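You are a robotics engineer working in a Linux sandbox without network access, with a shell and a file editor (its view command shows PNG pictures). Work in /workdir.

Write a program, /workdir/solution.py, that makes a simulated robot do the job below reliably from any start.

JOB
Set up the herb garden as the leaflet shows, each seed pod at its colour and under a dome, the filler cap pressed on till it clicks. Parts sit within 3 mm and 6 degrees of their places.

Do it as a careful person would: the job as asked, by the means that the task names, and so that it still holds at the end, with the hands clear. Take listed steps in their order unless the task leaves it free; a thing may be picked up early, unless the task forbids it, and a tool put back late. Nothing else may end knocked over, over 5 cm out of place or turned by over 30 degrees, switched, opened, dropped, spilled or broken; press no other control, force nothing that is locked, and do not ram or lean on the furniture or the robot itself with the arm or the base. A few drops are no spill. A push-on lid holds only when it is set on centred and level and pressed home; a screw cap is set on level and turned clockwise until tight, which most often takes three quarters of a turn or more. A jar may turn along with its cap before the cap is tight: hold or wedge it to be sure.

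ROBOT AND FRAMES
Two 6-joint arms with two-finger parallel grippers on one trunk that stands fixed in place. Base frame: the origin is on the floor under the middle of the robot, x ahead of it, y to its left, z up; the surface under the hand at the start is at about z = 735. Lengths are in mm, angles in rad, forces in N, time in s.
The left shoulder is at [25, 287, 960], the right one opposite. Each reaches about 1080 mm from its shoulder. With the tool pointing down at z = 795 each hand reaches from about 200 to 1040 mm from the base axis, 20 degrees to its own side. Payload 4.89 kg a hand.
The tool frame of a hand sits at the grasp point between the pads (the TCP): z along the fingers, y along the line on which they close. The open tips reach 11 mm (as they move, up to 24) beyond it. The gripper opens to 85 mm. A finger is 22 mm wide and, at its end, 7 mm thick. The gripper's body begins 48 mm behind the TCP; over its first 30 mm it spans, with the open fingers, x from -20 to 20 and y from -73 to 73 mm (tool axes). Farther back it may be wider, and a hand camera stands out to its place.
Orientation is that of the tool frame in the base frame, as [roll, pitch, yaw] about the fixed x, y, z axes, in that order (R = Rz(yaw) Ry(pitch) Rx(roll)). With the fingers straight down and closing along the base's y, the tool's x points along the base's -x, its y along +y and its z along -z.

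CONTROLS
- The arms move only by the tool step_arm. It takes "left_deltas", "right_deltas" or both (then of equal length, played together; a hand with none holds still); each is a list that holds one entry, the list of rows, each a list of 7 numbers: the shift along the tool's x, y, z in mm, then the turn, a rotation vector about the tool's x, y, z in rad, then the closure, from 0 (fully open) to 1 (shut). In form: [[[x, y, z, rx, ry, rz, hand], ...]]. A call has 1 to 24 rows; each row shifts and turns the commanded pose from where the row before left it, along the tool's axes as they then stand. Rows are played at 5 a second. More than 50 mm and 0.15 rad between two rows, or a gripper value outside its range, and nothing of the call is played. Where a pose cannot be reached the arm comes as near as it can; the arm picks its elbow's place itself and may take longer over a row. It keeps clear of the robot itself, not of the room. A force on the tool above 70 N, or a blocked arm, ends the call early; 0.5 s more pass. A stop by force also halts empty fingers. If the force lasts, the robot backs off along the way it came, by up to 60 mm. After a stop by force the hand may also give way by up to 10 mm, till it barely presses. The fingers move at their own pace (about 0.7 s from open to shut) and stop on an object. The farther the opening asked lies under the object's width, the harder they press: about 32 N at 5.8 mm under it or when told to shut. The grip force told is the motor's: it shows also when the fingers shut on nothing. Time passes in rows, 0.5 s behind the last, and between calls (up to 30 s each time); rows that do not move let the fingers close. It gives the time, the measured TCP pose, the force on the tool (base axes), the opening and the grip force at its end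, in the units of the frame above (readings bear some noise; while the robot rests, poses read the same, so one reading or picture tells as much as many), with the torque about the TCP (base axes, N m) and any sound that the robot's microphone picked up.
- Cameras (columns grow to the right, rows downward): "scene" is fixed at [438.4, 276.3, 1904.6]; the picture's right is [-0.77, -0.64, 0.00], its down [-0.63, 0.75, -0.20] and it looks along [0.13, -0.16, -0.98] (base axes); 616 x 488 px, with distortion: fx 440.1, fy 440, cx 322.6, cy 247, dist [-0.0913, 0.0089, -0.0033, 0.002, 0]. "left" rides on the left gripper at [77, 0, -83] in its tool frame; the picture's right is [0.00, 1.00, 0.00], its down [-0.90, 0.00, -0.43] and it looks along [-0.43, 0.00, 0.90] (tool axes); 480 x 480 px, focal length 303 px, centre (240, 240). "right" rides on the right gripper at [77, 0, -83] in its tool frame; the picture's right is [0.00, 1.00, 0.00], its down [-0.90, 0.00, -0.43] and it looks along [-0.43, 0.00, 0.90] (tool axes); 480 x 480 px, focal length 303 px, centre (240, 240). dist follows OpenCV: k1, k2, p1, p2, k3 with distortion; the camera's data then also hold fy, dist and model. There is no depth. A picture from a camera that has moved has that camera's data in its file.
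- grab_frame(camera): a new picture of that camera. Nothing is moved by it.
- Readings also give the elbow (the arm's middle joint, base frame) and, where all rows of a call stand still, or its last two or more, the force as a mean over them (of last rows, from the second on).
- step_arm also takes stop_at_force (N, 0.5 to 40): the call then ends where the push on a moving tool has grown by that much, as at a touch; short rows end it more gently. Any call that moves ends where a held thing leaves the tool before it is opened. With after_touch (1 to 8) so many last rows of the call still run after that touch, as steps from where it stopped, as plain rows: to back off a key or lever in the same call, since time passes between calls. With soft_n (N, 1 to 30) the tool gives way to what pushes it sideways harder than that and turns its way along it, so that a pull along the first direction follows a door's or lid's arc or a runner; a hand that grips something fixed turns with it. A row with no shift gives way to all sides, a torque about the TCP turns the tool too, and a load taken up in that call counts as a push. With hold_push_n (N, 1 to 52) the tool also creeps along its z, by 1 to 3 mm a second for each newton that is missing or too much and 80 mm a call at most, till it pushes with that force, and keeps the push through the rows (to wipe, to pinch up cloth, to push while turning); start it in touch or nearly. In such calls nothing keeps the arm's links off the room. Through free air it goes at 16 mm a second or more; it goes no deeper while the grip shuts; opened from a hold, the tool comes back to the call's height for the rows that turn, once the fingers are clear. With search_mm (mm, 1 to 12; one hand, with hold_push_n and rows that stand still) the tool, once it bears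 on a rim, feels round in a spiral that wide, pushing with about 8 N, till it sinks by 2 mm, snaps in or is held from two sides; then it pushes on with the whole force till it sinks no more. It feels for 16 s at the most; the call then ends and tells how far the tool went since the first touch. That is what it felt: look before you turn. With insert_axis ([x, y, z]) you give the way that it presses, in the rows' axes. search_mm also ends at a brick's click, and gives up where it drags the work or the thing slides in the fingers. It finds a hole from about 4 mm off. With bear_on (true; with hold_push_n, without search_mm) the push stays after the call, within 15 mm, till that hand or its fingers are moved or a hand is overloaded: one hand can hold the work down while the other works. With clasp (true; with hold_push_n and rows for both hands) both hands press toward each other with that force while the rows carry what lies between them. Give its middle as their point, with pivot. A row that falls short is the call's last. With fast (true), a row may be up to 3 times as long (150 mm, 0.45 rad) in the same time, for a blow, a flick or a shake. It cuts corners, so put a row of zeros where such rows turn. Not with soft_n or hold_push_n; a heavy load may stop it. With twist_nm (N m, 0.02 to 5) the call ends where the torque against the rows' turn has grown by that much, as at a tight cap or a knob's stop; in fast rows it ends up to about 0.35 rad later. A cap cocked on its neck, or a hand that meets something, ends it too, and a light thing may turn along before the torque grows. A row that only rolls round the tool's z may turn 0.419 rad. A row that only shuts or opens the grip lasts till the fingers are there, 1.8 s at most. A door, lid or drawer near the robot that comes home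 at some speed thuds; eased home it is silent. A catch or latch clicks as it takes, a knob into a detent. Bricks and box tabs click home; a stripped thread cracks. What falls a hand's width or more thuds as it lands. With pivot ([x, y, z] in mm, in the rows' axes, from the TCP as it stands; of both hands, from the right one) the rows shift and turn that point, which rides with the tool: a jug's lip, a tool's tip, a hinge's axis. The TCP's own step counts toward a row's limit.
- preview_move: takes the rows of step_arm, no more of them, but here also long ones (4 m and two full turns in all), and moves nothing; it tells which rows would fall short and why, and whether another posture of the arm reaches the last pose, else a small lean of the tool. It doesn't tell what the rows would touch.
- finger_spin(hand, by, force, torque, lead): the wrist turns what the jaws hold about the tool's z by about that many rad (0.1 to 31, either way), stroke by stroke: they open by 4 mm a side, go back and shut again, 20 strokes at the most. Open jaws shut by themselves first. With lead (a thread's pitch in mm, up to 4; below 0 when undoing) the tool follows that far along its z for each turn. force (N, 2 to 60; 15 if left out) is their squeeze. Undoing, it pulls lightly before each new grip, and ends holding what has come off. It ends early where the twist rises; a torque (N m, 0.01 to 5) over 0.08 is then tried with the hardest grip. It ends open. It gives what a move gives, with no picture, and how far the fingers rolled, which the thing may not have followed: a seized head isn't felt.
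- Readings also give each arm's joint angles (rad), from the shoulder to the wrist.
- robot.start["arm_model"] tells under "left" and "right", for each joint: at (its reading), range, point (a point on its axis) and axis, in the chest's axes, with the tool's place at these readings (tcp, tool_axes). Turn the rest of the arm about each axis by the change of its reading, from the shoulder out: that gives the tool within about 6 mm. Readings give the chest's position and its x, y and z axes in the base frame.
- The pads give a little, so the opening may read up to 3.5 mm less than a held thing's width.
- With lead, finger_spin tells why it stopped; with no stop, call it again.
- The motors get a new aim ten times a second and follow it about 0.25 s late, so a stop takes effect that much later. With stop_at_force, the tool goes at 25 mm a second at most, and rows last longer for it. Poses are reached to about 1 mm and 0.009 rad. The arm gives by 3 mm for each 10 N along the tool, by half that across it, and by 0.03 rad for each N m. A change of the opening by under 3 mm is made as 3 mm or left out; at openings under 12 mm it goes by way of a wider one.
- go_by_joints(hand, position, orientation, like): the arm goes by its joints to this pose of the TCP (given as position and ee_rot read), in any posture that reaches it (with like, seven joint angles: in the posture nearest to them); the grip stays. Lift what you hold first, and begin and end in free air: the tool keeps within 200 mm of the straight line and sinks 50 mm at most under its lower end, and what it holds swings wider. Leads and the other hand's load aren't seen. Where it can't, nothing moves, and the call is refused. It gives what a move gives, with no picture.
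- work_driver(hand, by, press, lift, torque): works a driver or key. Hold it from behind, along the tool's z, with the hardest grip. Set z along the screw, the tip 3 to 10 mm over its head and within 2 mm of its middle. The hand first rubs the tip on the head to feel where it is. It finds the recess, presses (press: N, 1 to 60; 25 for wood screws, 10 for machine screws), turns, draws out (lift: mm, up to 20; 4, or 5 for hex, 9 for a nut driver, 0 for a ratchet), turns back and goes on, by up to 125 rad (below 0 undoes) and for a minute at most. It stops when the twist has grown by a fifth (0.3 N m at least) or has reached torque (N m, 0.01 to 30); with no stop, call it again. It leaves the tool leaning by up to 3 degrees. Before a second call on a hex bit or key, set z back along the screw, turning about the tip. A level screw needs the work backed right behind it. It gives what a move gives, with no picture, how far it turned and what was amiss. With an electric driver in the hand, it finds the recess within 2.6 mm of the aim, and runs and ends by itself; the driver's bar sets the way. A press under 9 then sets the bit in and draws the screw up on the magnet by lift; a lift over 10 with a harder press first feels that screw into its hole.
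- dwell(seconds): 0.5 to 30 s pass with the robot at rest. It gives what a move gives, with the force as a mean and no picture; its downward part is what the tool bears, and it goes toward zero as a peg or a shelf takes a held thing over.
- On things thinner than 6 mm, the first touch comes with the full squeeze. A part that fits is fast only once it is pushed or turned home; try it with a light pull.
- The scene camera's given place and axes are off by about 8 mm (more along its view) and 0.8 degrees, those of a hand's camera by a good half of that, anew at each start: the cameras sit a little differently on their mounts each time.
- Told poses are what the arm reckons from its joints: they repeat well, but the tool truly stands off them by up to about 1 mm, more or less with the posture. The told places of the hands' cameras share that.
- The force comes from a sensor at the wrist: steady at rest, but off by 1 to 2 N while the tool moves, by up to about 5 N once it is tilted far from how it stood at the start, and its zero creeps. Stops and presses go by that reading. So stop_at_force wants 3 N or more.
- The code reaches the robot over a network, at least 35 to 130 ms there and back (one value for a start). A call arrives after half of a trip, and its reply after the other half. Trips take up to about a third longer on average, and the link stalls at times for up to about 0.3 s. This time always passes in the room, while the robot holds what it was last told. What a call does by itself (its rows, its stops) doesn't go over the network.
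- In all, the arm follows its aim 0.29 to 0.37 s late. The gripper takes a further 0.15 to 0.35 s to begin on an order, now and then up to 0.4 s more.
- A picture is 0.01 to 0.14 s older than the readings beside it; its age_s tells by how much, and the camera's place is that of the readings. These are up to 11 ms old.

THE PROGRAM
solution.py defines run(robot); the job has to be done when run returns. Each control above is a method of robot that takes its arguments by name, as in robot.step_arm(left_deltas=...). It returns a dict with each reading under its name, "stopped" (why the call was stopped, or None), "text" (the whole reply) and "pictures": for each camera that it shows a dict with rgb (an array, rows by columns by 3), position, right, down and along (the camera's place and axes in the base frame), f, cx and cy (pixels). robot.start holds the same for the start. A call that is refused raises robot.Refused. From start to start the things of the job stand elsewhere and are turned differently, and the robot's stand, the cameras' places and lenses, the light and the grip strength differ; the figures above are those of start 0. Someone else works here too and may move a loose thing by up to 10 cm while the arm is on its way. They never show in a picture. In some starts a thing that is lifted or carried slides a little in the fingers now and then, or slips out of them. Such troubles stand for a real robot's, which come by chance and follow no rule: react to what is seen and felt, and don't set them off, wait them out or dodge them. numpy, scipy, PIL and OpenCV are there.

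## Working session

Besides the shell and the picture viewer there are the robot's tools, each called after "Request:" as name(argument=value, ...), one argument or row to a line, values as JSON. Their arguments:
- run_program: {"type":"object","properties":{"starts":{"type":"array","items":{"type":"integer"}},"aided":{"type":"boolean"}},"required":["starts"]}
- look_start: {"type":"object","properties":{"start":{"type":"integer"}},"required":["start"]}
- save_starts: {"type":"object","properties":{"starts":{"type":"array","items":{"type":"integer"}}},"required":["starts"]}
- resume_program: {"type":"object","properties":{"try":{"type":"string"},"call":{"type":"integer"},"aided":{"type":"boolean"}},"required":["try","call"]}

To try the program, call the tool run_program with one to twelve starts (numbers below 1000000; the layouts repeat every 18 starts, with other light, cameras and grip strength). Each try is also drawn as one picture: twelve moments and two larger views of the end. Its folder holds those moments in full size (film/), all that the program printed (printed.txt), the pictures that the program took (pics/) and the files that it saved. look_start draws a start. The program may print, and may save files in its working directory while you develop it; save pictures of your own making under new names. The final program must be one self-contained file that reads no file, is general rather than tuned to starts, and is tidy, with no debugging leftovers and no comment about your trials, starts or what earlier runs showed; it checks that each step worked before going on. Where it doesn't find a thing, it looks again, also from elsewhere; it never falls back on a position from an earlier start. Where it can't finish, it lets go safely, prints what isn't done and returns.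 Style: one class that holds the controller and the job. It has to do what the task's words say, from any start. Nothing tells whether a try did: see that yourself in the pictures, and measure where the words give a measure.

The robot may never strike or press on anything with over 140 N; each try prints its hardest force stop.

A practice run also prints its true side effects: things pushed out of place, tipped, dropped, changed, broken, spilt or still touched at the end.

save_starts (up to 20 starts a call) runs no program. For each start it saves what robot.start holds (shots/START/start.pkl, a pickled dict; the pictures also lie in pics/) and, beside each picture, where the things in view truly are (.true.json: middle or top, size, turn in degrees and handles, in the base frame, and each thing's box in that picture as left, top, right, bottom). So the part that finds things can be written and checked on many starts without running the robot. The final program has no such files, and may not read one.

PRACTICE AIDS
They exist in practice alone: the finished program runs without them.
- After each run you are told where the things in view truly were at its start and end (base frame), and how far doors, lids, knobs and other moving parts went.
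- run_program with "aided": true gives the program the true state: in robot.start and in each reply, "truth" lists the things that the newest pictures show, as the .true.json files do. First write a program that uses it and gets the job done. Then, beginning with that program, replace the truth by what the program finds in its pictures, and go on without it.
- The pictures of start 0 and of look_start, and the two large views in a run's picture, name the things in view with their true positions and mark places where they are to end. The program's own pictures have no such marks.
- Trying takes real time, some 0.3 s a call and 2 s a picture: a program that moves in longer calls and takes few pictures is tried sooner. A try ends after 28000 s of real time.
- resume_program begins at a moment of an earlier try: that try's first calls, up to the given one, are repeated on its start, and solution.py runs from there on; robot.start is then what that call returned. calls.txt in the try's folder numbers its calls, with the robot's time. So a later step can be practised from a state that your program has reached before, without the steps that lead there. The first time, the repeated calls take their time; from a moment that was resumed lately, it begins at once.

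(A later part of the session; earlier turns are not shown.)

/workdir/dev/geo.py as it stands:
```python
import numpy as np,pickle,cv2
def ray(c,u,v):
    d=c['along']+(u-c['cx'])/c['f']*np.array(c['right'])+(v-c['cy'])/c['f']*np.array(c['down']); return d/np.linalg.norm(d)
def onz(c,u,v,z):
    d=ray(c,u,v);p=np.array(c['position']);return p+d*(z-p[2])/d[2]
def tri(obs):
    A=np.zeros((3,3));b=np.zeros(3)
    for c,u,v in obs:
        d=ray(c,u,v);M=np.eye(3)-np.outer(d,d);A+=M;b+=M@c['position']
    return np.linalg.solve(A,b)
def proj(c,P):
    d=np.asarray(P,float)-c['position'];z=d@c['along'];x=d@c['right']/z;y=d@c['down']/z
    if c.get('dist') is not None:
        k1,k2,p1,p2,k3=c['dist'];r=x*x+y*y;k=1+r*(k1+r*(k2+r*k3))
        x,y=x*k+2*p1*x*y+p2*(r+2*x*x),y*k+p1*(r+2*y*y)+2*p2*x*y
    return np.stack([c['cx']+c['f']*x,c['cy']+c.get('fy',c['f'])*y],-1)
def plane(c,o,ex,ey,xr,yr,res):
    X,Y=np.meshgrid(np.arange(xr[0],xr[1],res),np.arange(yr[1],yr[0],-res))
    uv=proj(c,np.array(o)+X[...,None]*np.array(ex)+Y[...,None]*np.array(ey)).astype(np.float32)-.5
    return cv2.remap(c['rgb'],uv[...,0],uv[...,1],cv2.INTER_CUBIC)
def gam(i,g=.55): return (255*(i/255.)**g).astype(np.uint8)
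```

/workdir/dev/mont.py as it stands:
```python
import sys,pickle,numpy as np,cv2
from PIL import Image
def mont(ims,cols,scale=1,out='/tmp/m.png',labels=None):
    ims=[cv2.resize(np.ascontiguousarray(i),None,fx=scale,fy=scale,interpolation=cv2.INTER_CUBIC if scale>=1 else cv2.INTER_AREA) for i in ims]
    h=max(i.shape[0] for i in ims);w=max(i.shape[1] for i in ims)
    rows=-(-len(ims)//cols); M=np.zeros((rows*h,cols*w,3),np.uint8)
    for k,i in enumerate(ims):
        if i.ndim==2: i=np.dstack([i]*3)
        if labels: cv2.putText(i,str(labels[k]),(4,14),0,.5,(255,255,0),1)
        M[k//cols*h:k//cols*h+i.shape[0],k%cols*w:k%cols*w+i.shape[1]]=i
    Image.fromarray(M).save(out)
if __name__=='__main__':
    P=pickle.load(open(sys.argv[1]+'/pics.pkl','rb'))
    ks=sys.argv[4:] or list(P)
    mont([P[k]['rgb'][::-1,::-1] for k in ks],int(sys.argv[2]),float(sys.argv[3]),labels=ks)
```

Request:
run_program(
  starts=[0],
  aided=true,
)

```text
start 0: the program ran to its end; ended at 121 s after 97 calls; force stops 0; side effects: none; picture: runs/004_start0/film.png
truly, at the start (base frame, mm): herb garden tank middle [660.0, 19.0, 773.0], turned -10.0 degrees; water pump middle [624.0, 420.0, 761.0], turned 112.0 degrees; planting deck middle [787.0, 361.0, 751.0], turned -84.0 degrees; net pot middle [660.0, 455.0, 765.0], turned -84.0 degrees; basil seed pod middle [663.0, -324.0, 769.0], turned -92.0 degrees; sprouting dome middle [608.0, -163.0, 757.0], turned -92.0 degrees; net pot middle [666.0, 402.0, 765.0], turned -84.0 degrees; chives seed pod middle [670.0, -166.0, 769.0], turned -92.0 degrees; sprouting dome middle [570.0, -215.0, 757.0], turned -92.0 degrees; net pot middle [671.0, 350.0, 765.0], turned -84.0 degrees; dill seed pod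 middle [665.0, -272.0, 769.0], turned -92.0 degrees; sprouting dome middle [603.0, -269.0, 757.0], turned -92.0 degrees; net pot middle [676.0, 297.0, 765.0], turned -84.0 degrees; mint seed pod middle [661.0, -377.0, 769.0], turned -92.0 degrees; sprouting dome middle [565.0, -320.0, 757.0], turned -92.0 degrees; net pot middle [681.0, 244.0, 765.0], turned -84.0 degrees
truly, at the end (base frame, mm): herb garden tank middle [660.0, 19.0, 773.0], turned -10.0 degrees; water pump middle [624.0, 420.0, 761.0], turned 112.0 degrees; planting deck middle [787.0, 361.0, 751.0], turned -84.0 degrees; net pot middle [660.0, 455.0, 765.0], turned -84.0 degrees; basil seed pod middle [663.0, -324.0, 769.0], turned -92.0 degrees; sprouting dome middle [608.0, -163.0, 757.0], turned -92.0 degrees; net pot middle [666.0, 402.0, 765.0], turned -84.0 degrees; chives seed pod middle [670.0, -166.0, 769.0], turned -92.0 degrees; sprouting dome middle [570.0, -215.0, 757.0], turned -92.0 degrees; net pot middle [671.0, 350.0, 765.0], turned -84.0 degrees; dill seed pod middle [665.0, -272.0, 769.0], turned -92.0 degrees; sprouting dome middle [603.0, -269.0, 757.0], turned -92.0 degrees; net pot middle [676.0, 297.0, 765.0], turned -84.0 degrees; mint seed pod middle [661.0, -377.0, 769.0], turned -92.0 degrees; sprouting dome middle [565.0, -320.0, 757.0], turned -92.0 degrees; net pot middle [681.0, 244.0, 765.0], turned -84.0 degrees
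.0, 761.0], [40.0, 30.0, 44.0], 112.0, 0), ('planting deck', [787.0, 361.0, 751.0], [250.0, 110.0, 24.0], -84.0, 0)]
pump0 [665. 437. 834.] [665.7, 437.1, 834.5] [('herb garden tank', [660.0, 19.0, 773.0], [260.0, 147.0, 76.0], -10.0, 0), ('water pump', [624.0, 420.0, 761.0], [40.0, 30.0, 44.0], 112.0, 0), ('planting deck', [787.0, 361.0, 751.0], [250.0, 110.0, 24.0], -84.0, 0)]
pump1 [611. 415. 854.] [610.9, 414.7, 855.0] [('herb garden tank', [660.0, 19.0, 773.0], [260.0, 147.0, 76.0], -10.0, 0), ('water pump', [624.0, 420.0, 761.0], [40.0, 30.0, 44.0], 112.0, 0), ('planting deck', [787.0, 361.0, 751.0], [250.0, 110.0, 24.0], -84.0, 0)]
pump2 [629. 407. 854.] [629.7, 407.3, 854.4] [('herb garden tank', [660.0, 19.0, 773.0], [260.0, 147.0, 76.0], -10.0, 0), ('water pump', [624.0, 420.0, 761.0], [40.0, 30.0, 44.0], 112.0, 0), ('planting deck', [787.0, 361.0, 751.0], [250.0, 110.0, 24.0], -84.0, 0)]
pump3 [654. 420. 850.] [653.8, 419.9, 850.7] [('herb garden tank', [660.0, 19.0, 773.0], [260.0, 147.0, 76.0], -10.0, 0), ('water pump', [624.0, 420.0, 761.0], [40.0, 30.0, 44.0], 112.0, 0), ('planting deck', [787.0, 361.0, 751.0], [250.0, 110.0, 24.0], -84.0, 0)]
pump4 [619. 433. 854.] [618.9, 433.8, 854.3] [('herb garden tank', [660.0, 19.0, 773.0], [260.0, 147.0, 76.0], -10.0, 0), ('water pump', [624.0, 420.0, 761.0], [40.0, 30.0, 44.0], 112.0, 0), ('planting deck', [787.0, 361.0, 751.0], [250.0, 110.0, 24.0], -84.0, 0)]
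cap0 [623. 235. 821.] [622.6, 235.3, 820.9] [('herb garden tank', [660.0, 19.0, 773.0], [260.0, 147.0, 76.0], -10.0, 0), ('water pump', [624.0, 420.0, 761.0], [40.0, 30.0, 44.0], 112.0, 0), ('planting deck', [787.0, 361.0, 751.0], [250.0, 110.0, 24.0], -84.0, 0)]
cap1 [554. 235. 828.] [555.3, 235.1, 827.9] [('herb garden tank', [660.0, 19.0, 773.0], [260.0, 147.0, 76.0], -10.0, 0), ('water pump', [624.0, 420.0, 761.0], [40.0, 30.0, 44.0], 112.0, 0), ('planting deck', [787.0, 361.0, 751.0], [250.0, 110.0, 24.0], -84.0, 0)]
post0 [648. 575. 867.] [647.7, 574.4, 867.2] [('herb garden tank', [660.0, 19.0, 773.0], [260.0, 147.0, 76.0], -10.0, 0), ('water pump', [624.0, 420.0, 761.0], [40.0, 30.0, 44.0], 112.0, 0), ('planting deck', [787.0, 361.0, 751.0], [250.0, 110.0, 24.0], -84.0, 0)]
post1 [529. 575. 856.] [529.0, 575.4, 855.6] [('herb garden tank', [660.0, 19.0, 773.0], [260.0, 147.0, 76.0], -10.0, 0), ('water pump', [624.0, 420.0, 761.0], [40.0, 30.0, 44.0], 112.0, 0), ('planting deck', [787.0, 361.0, 751.0], [250.0, 110.0, 24.0], -84.0, 0)]
```

```bash
cd /workdir; grep -o "('\(lamp\|grow\|filler\)[^)]*)" runs/004_start0/printed.txt | sort -u; sed -i "s/mont(\[P\[k\]\['rgb'\]\[::-1,::-1\] for/mont([(255*(P[k]['rgb'][::-1,::-1]\/255.)**.7).astype(np.uint8) for/" dev/mont.py; python3 dev/mont.py runs/004_start0 4 1 leaf2 leaf3 leaf8 leaf10 tank0 tank1 tank3 tank4 hood0 hood1 hood2 hood3 pod0 pod1 dome0 dome1; cp /tmp/m.png /tmp/m0.png;  python3 dev/mont.py runs/004_start0 4 1 deck0 deck1 deck2 pot0 pot1 pump0 pump1 pump2 pump3 pump4 cap0 cap1 post0 post1
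```

```text
(no output)
```

View /tmp/m0.png

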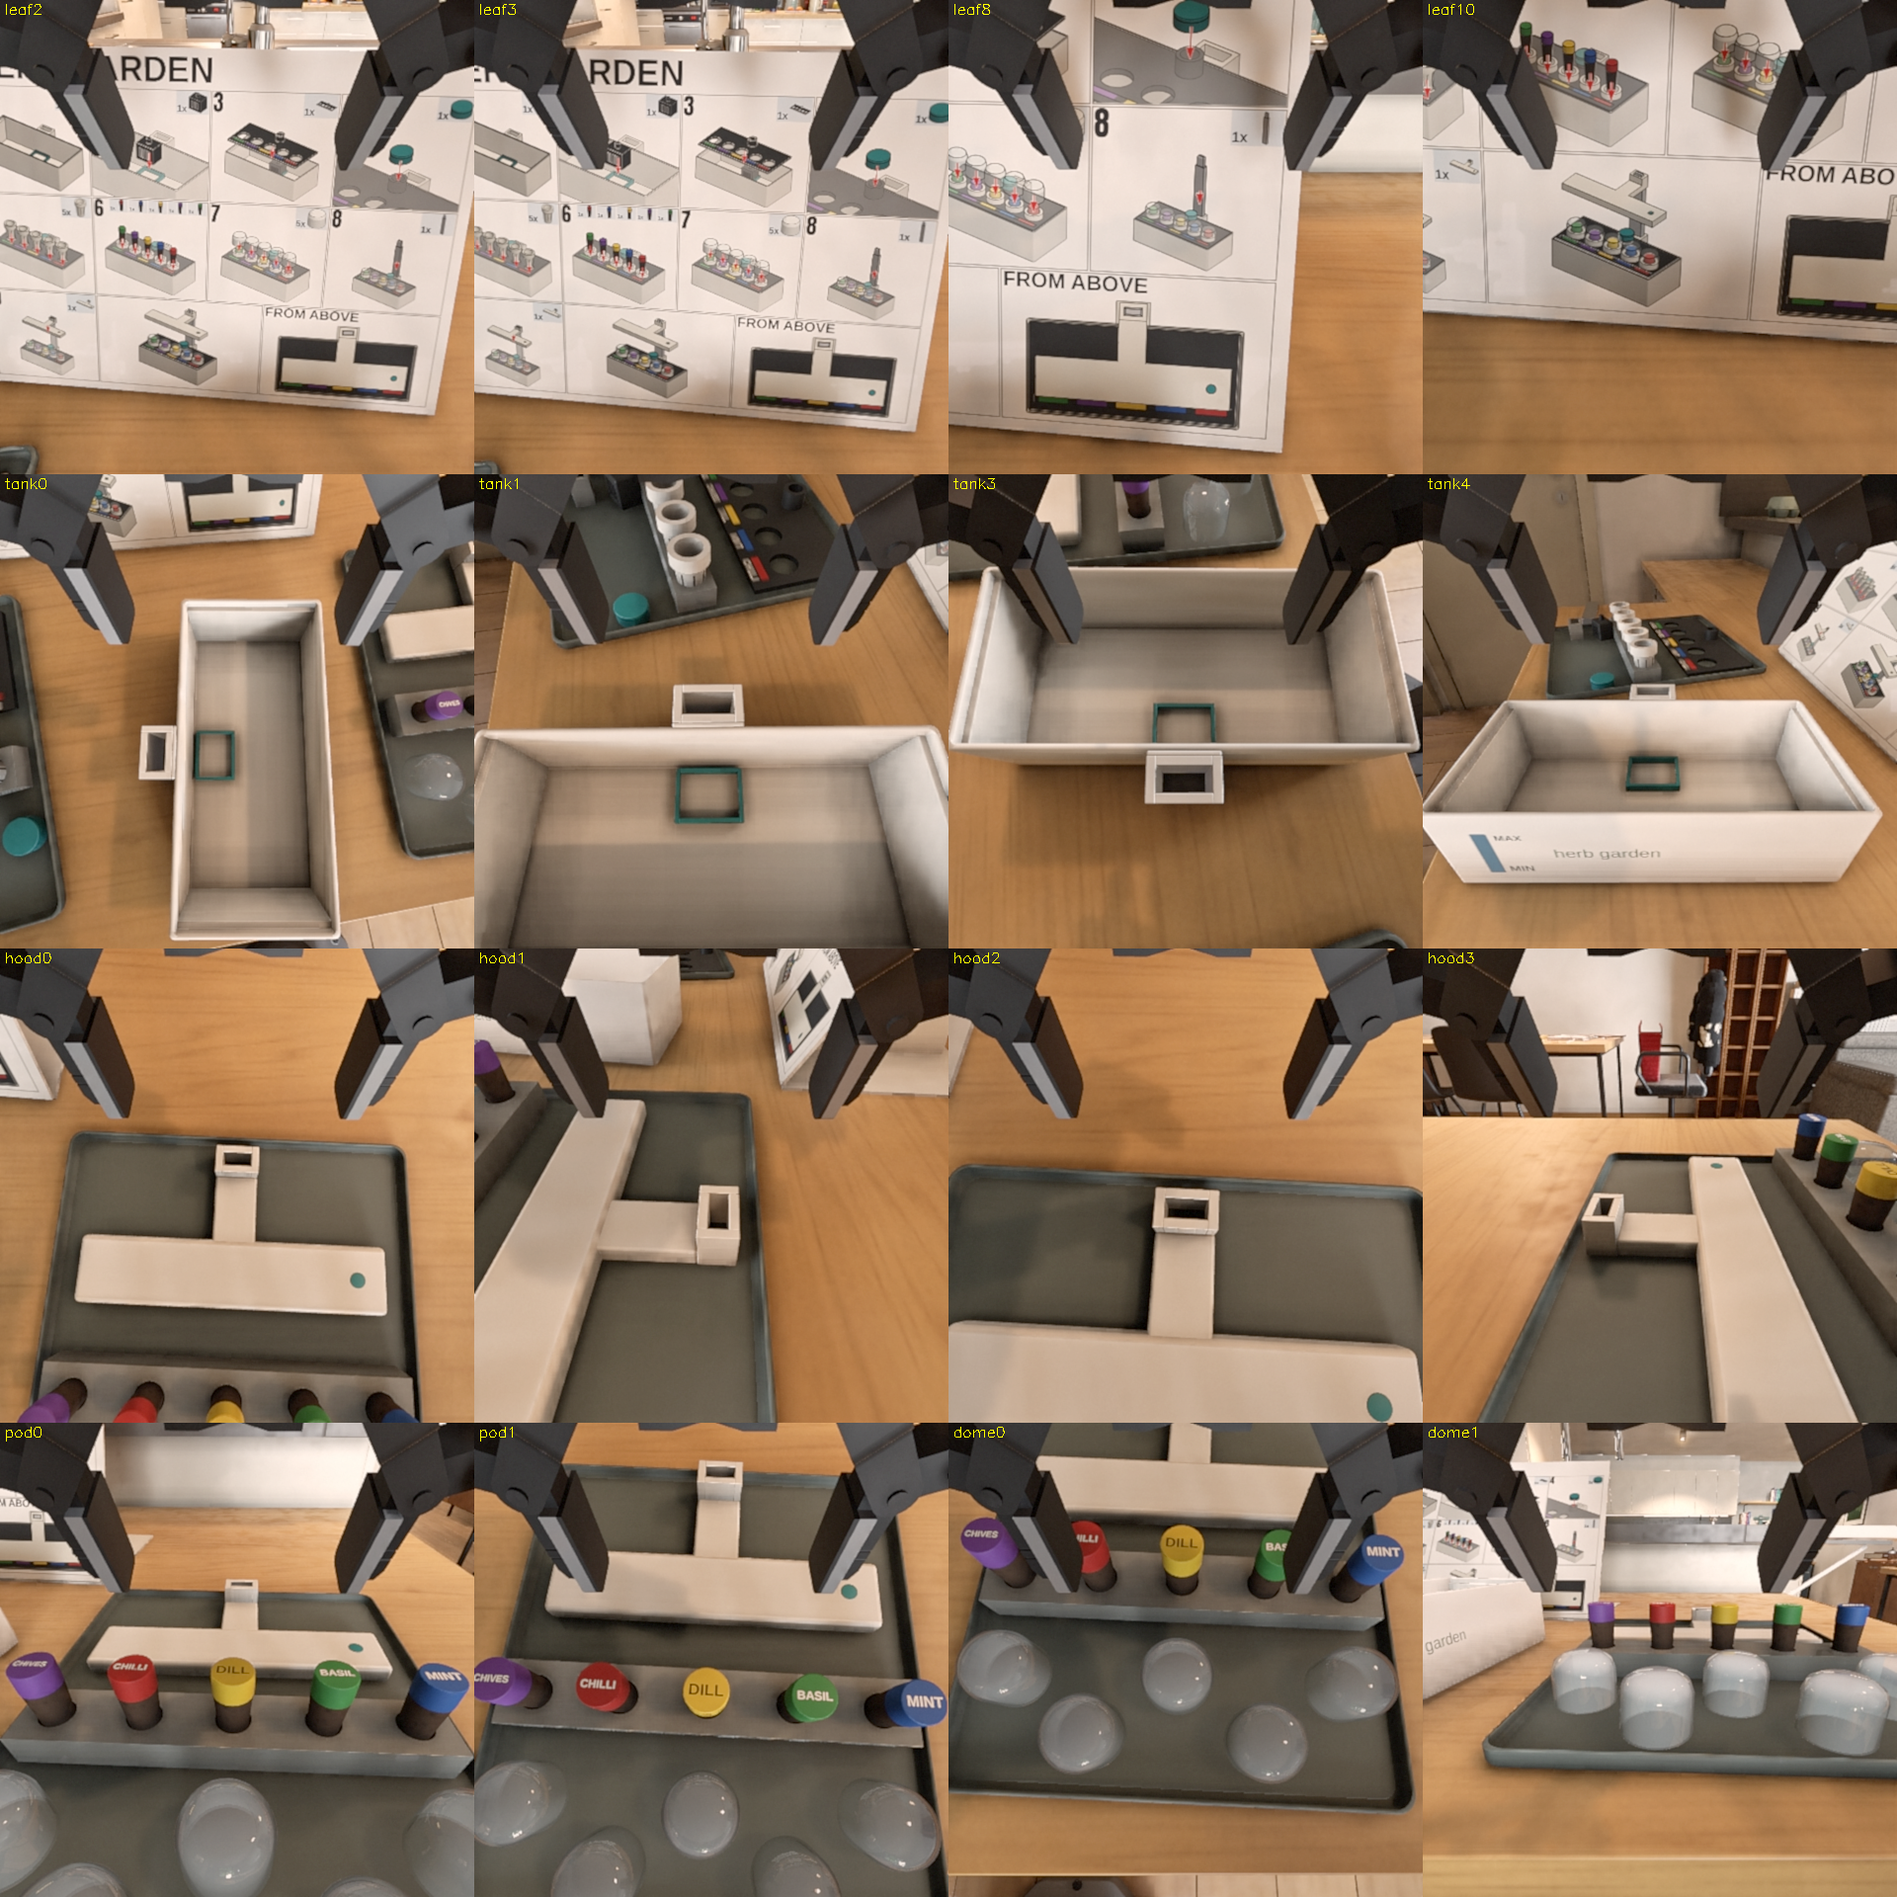

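View /tmp/m.png

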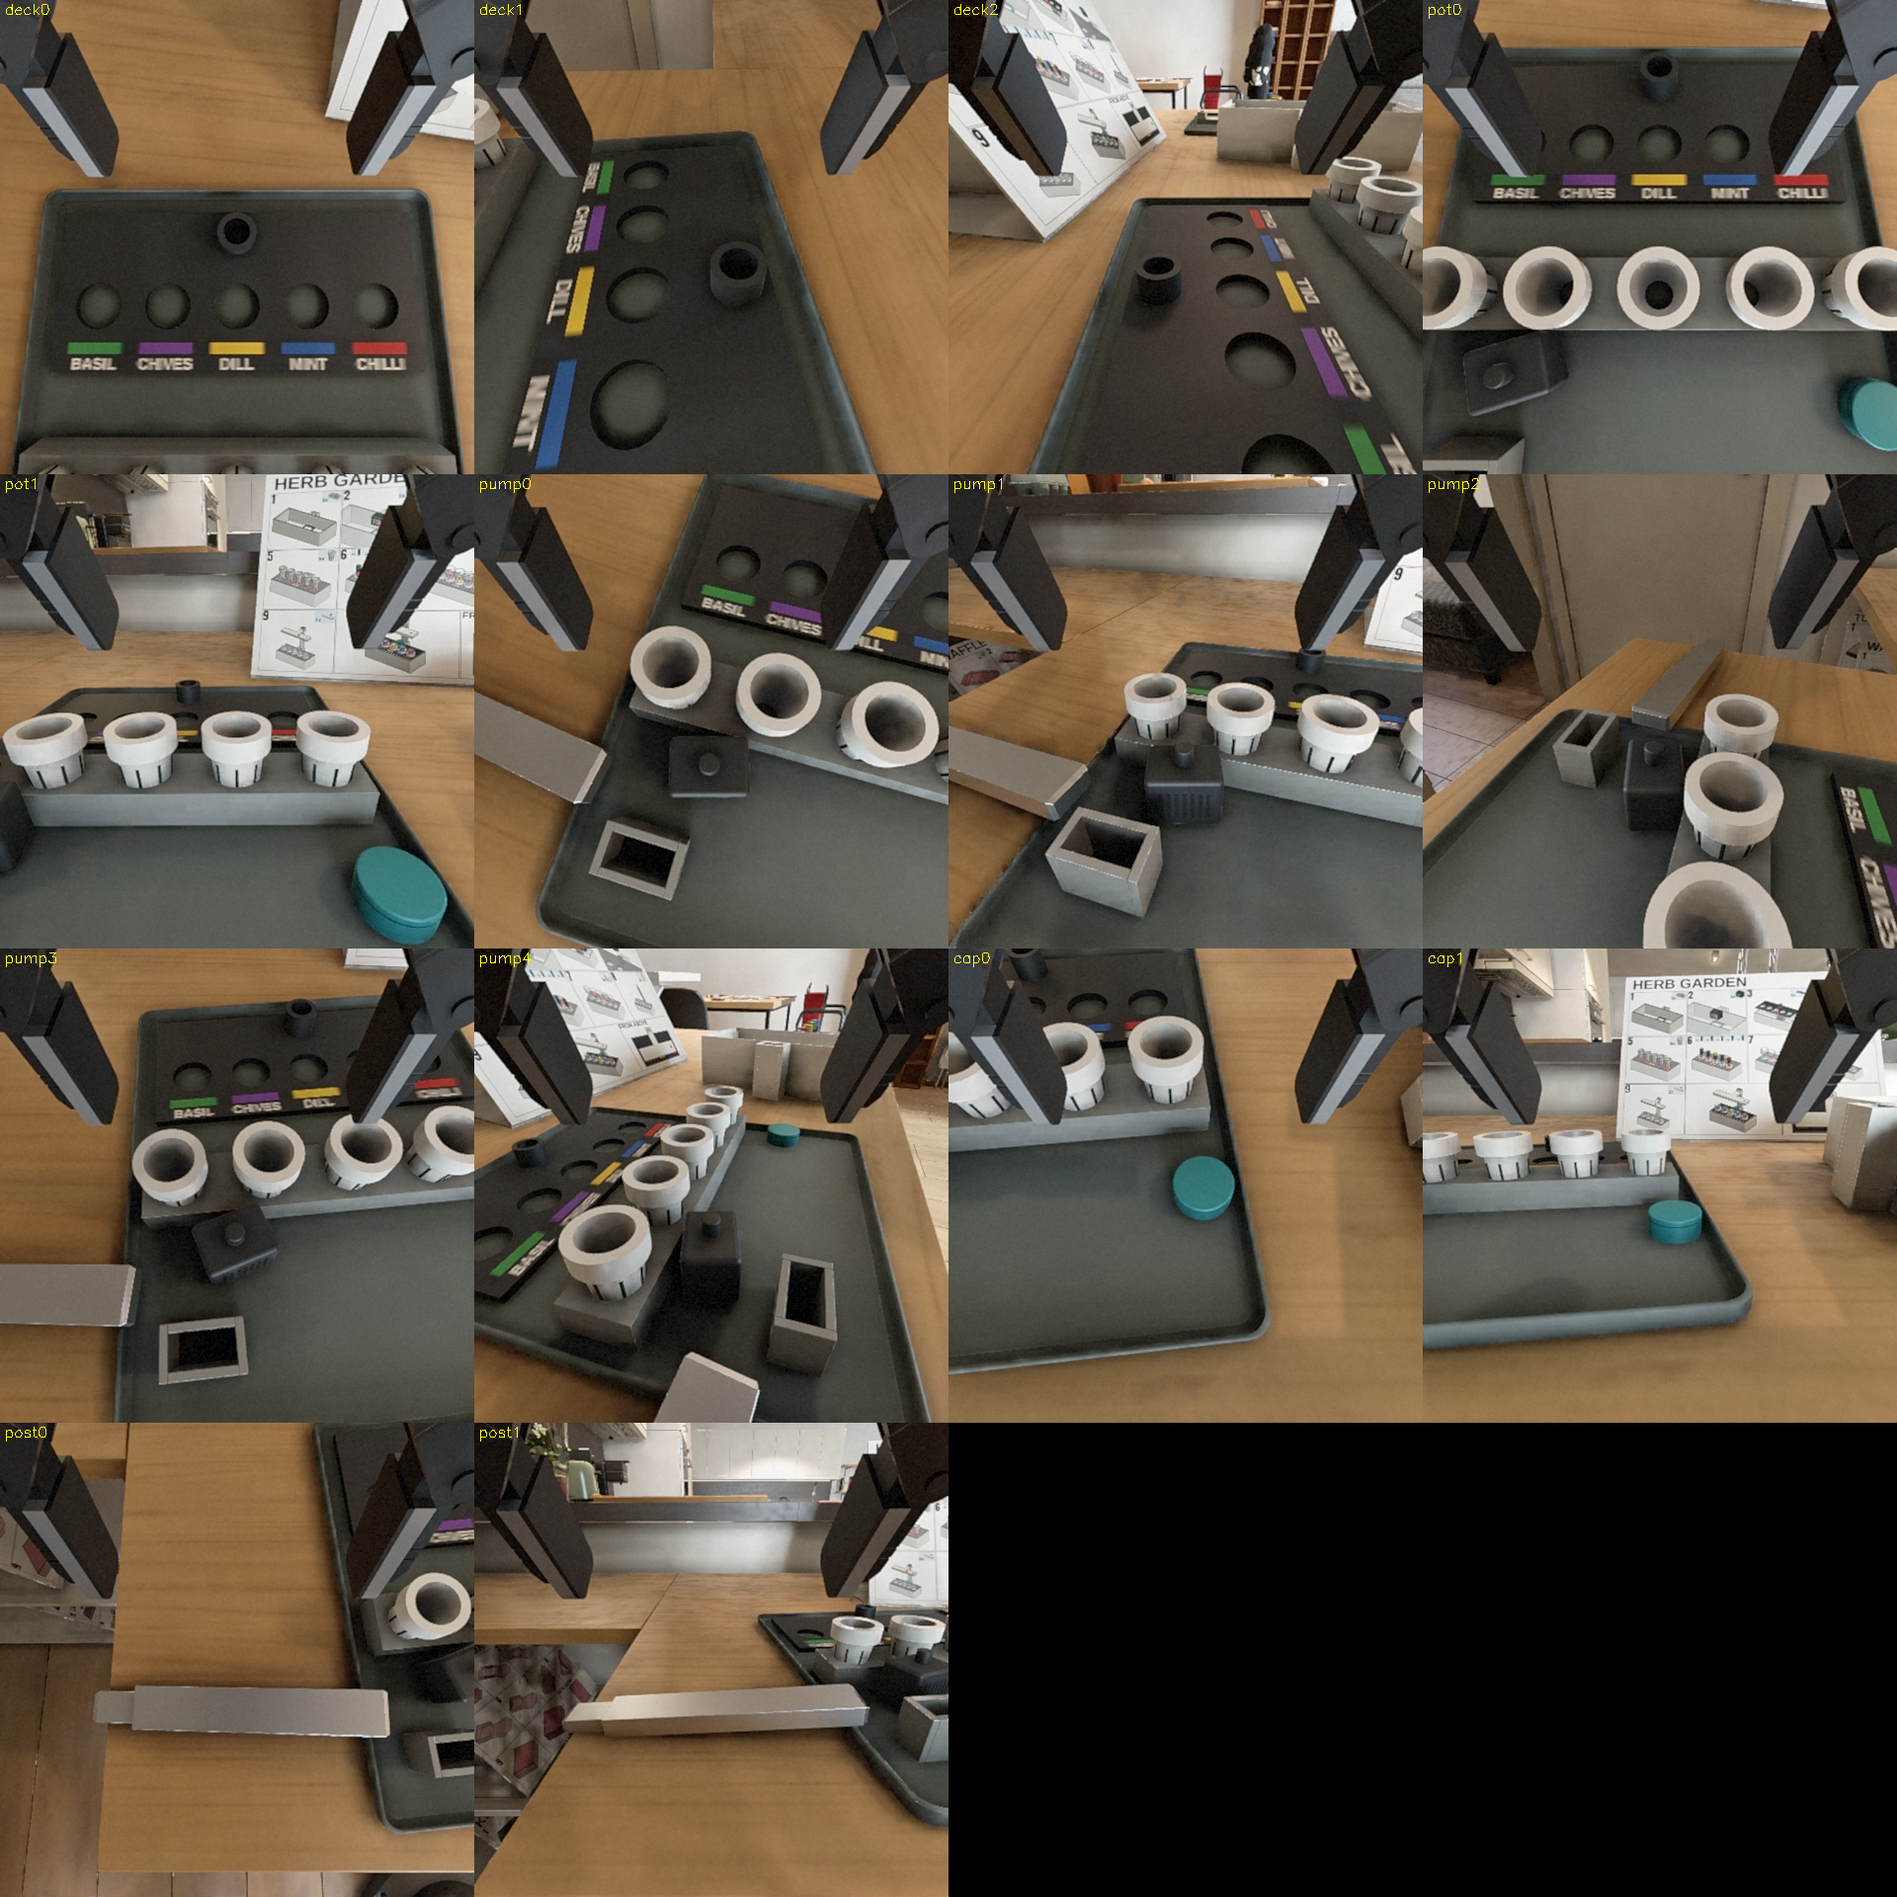

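```bash
cd /workdir/dev; cat > ba.py <<'E'
from geo import *
import sys
from scipy.spatial.transform import Rotation as Rot
from scipy.optimize import least_squares
def corr(c,x):
    R=np.stack([c['right'],c['down'],c['along']],1); R2=R@Rot.from_rotvec(x[3:6]).as_matrix()
    return dict(c,position=c['position']+R@x[:3],right=R2[:,0],down=R2[:,1],along=R2[:,2])
def rays(c,uv,x):
    p=(uv+x[8:10]-240)/(c['f']*(1+x[6])); p=p*(1-x[7]*(p**2).sum(1,keepdims=True))
    d=c['along']+p[:,:1]*c['right']+p[:,1:]*c['down']; return d/np.linalg.norm(d,axis=1,keepdims=True)
def epi(a,b,ua,ub,x):
    a,b=corr(a,x),corr(b,x); da,db=rays(a,ua,x),rays(b,ub,x); t=b['position']-a['position']
    n=np.cross(da,db); s=np.linalg.norm(n,axis=1); gap=(n@t)/s
    la=(np.cross(t,db)*n).sum(1)/s**2; lb=(np.cross(t,da)*n).sum(1)/s**2
    return gap/np.hypot(la,lb)*303,la,lb
def calib(cs,free=6):
    S=cv2.SIFT_create(contrastThreshold=.01,enable_precise_upscale=True); F=[S.detectAndCompute(cv2.cvtColor(gam(c['rgb'],.7),cv2.COLOR_RGB2GRAY),None) for c in cs]
    M=[]
    for i in range(len(cs)):
        for j in range(i):
            m=[a for a,b in cv2.BFMatcher().knnMatch(F[i][1],F[j][1],k=2) if a.distance<.75*b.distance]
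            if not m: continue
            ua=np.array([F[i][0][a.queryIdx].pt for a in m])+.5;ub=np.array([F[j][0][a.trainIdx].pt for a in m])+.5
            e,la,lb=epi(cs[i],cs[j],ua,ub,np.zeros(10)); k=(abs(e)<12)&(la>100)&(lb>100)&(np.linalg.norm(ua-ub,axis=1)>3)
            if k.sum()>5:M.append((i,j,ua[k],ub[k]))
    x=np.zeros(free)
    f=lambda x:np.concatenate([epi(cs[i],cs[j],ua,ub,np.r_[x,np.zeros(10-free)])[0] for i,j,ua,ub in M])
    for sc in(3,1,.3): r=least_squares(f,x,loss='cauchy',f_scale=sc,x_scale=[1,1,1,.003,.003,.003,.003,.01,1,1][:free]);x=r.x
    print(len(r.fun),np.median(abs(r.fun)),x.round(4),(np.sqrt(np.diag(np.linalg.inv(r.jac.T@r.jac)))*.3).round(4))
    return x
if __name__=='__main__':
    np.set_printoptions(suppress=True,linewidth=200)
    P=pickle.load(open('../runs/004_start0/pics.pkl','rb')); ks=list(P)
    for kk in(ks[:18],ks[18:]):
        calib([P[k] for k in kk],10);calib([P[k] for k in kk],8)
        x=calib([P[k] for k in kk])
        for k in kk:P[k]=corr(P[k],x)
    pickle.dump(P,open('cal004.pkl','wb'))
E
python3 ba.py
```

```text
1589 0.2474447588983664 [-1.6149 -6.3515 -6.3395 -0.0051 -0.0044 -0.0027  0.001  -0.0005  0.2225 -0.46  ] [0.077  0.1541 0.2693 0.0007 0.0006 0.0002 0.001  0.0014 0.2218 0.2587]
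1589 0.24984897290052038 [-1.5854 -6.4475 -6.3129 -0.0038 -0.0038 -0.0028  0.0011 -0.0012] [0.0672 0.1467 0.2743 0.0003 0.0002 0.0002 0.001  0.0014]
1589 0.24794572990050562 [-1.5917 -6.4258 -6.163  -0.0038 -0.0038 -0.0028] [0.0671 0.1418 0.1657 0.0003 0.0002 0.0002]
546 0.3689910448293967 [-2.2745 -0.3252  8.2536  0.0042 -0.0001  0.0073  0.0052  0.0036  0.9304  1.5593] [0.2138 0.2495 0.658  0.0034 0.0014 0.0004 0.0038 0.0019 0.5932 0.9774]
546 0.3840306340376669 [-2.1126 -0.3533  7.4755 -0.0007  0.0016  0.0072  0.009   0.0024] [0.1874 0.2417 0.3763 0.0011 0.0009 0.0004 0.0027 0.0018]
546 0.3973241505988459 [-2.2295  0.1457  8.8199  0.0013  0.0023  0.0071] [0.2044 0.2129 0.1032 0.0009 0.001  0.0004]
```

```bash
cd /workdir/dev; cat > o1.py <<'E'
from geo import *
from mont import mont
np.set_printoptions(suppress=True,precision=1)
P=pickle.load(open('cal004.pkl','rb'))
def fr(x,y,yaw):
    a=np.radians(yaw);return np.array([x,y,0.]),np.array([np.cos(a),np.sin(a),0]),np.array([-np.sin(a),np.cos(a),0])
def ortho(k,F,z,xr,yr,res,g=10):
    o,ex,ey=F; im=gam(plane(P[k],o+[0,0,z],ex,ey,xr,yr,res),.7).copy()
    return grid(im,xr,yr,res,g)
def grid(im,xr,yr,res,g=10):
    for x in range(-300,300,g):
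        for y in range(-300,300,g):
            cv2.circle(im,(round((x-xr[0])/res),round((yr[1]-y)/res)),2 if x==0 or y==0 else 1,(255,0,0) if x==0 or y==0 else (0,255,255),-1)
    return im
def loc(F,*obs):
    p=tri([(P[k],480-u%480,480-v%480) for k,u,v in obs]);o,ex,ey=F;return np.array([(p-o)@ex,(p-o)@ey,p[2]])
T=fr(660-13.5*np.sin(np.radians(10)),19-13.5*np.cos(np.radians(10)),-10)
D=fr(787,361,-84);H=fr(784,-277,-92);Q=fr(624,420,112);S=fr(599,575,179)
if __name__=='__main__':
  print('socket',loc(T,('tank1',682,693),('tank3',1238,812),('tank0',141,788),('tank4',1651,694)))
  print('frame',loc(T,('tank1',683,832),('tank3',1229,713),('tank0',237,789),('tank4',1646,794)))
  print('hood bar',loc(H,('hood0',390,1264),('hood2',1434,1362),('hood3',1710,1172)))
  print('hood sleeve',loc(H,('hood0',262,1161),('hood2',1233,1205),('hood1',749,1252),('hood3',1617,1209)))
  print('hood arm',loc(H,('hood1',707,1272),('hood2',1229,1249)))
  print('neck',loc(D,('deck0',240,233),('deck1',748,264),('deck2',1173,268)))
  print('pump nozzle',loc(Q,('pump0',718,771),('pump1',1198,758),('pump4',719,1234)))
  print('pump top',loc(Q,('pump0',678,800),('pump1',1159,793),('pump4',748,1286)))
  print('cap',loc(D,('cap0',1218,1198),('cap1',1696,1226),('pump4',792,1144)))
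  print('holder',loc(D,('pump0',598,884),('pump1',1059,864),('pump3',162,1400),('pump4',847,1353)),loc(D,('pump0',698,851),('pump1',1175,837),('pump3',246,1333),('pump4',791,1272)))
  print('rack',loc(D,('pump3',143,1238),('pump4',643,1338),('pump1',1128,747)),loc(D,('pot1',384,802),('cap0',1224,1119)))
  print('post',loc(S,('post0',388,1711),('post1',862,1705),('pump0',609,756)),loc(S,('post0',137,1707),('post1',624,1717)),loc(S,('post0',95,1741),('post1',571,1745)))
  Z=np.array([0,0,1.])
  def side(k,c,yaw,xr,yr,res):
    d=np.array(c)-P[k]['position'];d[2]=0;d/=np.linalg.norm(d)
    return grid(gam(plane(P[k],c,np.cross(d,Z),Z,xr,yr,res),.7).copy(),xr,yr,res)
  mont([ortho('tank0',T,811,(-140,140),(-80,100),.45),ortho('deck0',D,745,(-140,140),(-90,90),.45),ortho('hood0',H,753,(-140,140),(-90,90),.45),
   side('pot1',[676,297,739],0,(-45,45),(0,60),.15),side('dome1',[665,-272,739],0,(-45,45),(10,70),.15),side('dome1',[570,-215,739],0,(-45,45),(-10,50),.15)],3)
E
python3 o1.py
```

```text
socket [-20.8  86.3 810. ]
frame [-23.   14.2 752.4]
hood bar [118.5 -11.4 751.7]
hood sleeve [ 16.5  61.1 767.5]
hood arm [ 16.7  41.7 747.6]
neck [  1.5  35.6 762.5]
pump nozzle [ -0.4   0.3 781.4]
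pump top [ 19.6  12.9 767.9]
cap [ 119.  -180.3  750.7]
holder [-114.4 -218.   769.3] [ -75.2 -193.7  766.1]
rack [-126.7 -139.   763. ] [ 127.5 -137.6  761.2]
post [-13.9  99.1 761.4] [-15.1 -69.4 748.6] [  8.6 -99.6 740.9]
```

View /tmp/m.png

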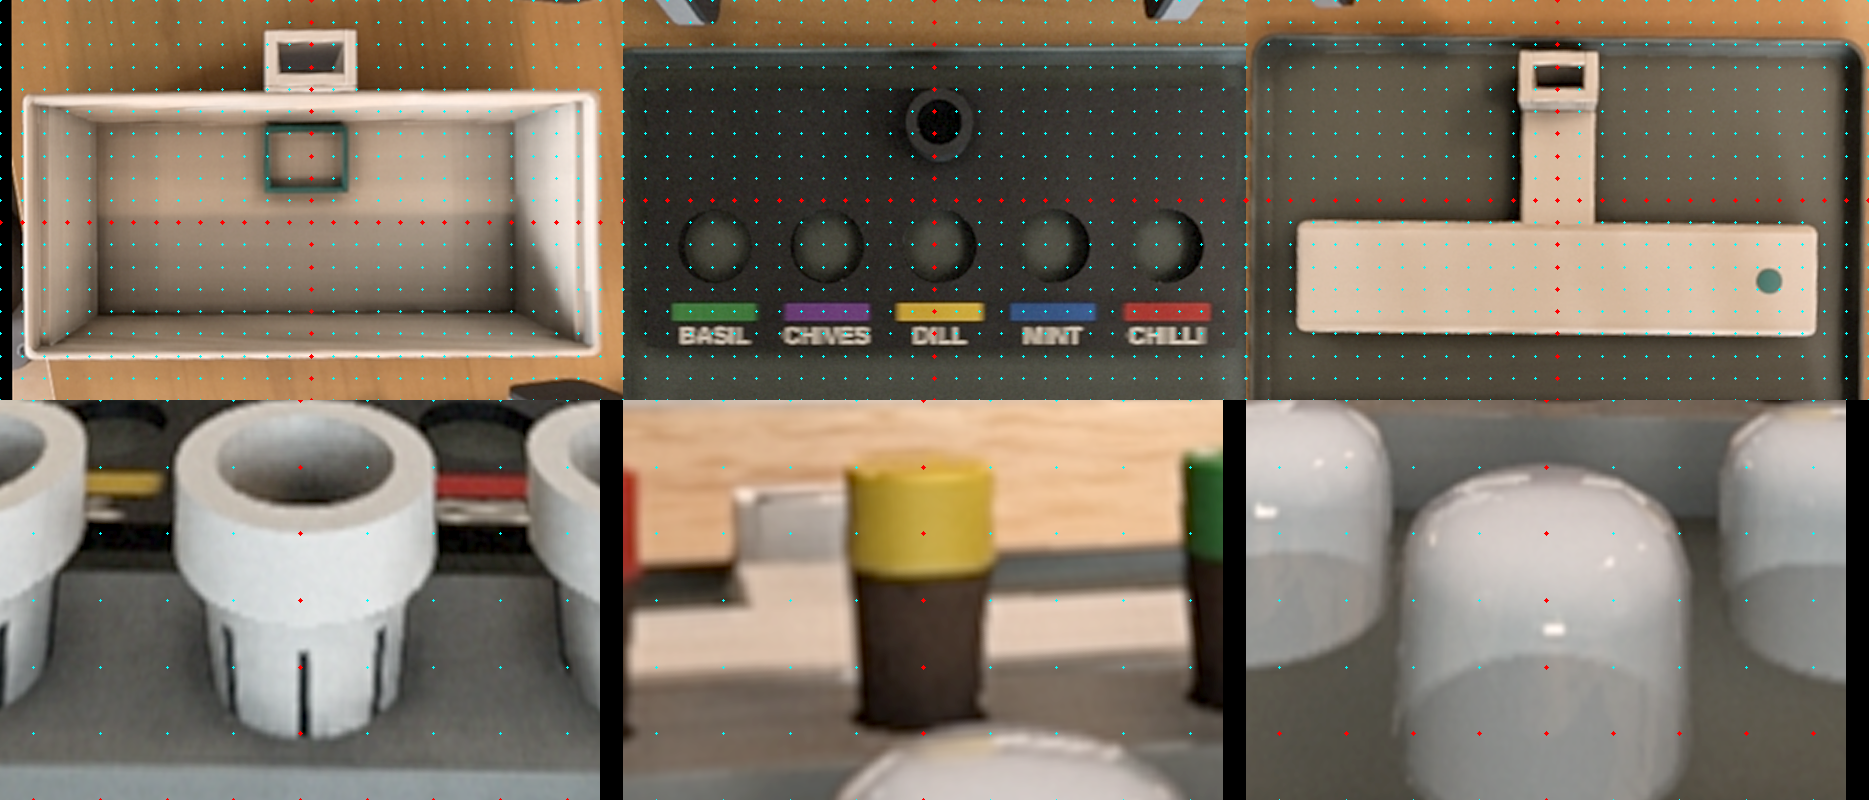

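```bash
cd /workdir/dev; cat > o2.py <<'E'
from o1 import *
print('yellow',loc(D,('deck0',240,352.5),('deck1',587,303),('deck2',1306,295),('pot0',1679,182)))
print('green',loc(D,('deck0',96,352.5),('deck1',613,179),('pump0',738,602),('pump3',196,1115)))
print('red',loc(D,('deck0',384,352.5),('deck2',1272,219),('pot0',1823,182)))
def oe(k,F,z,xr,yr,res):
    o,ex,ey=F; im=plane(P[k],o+[0,0,z],ex,ey,xr,yr,res).astype(np.float32)
    im=cv2.GaussianBlur(im,(0,0),1)
    return grid(np.clip(im*4,0,255).astype(np.uint8),xr,yr,res)
mont([oe(k,D,745,(-145,145),(-90,75),.32) for k in('deck0','deck1','deck2','pump0')],2)
E
python3 o2.py
```

```text
yellow [  1.2 -42.9 744.3]
green [-94.8 -43.3 748. ]
red [ 99.2 -43.9 746.9]
```

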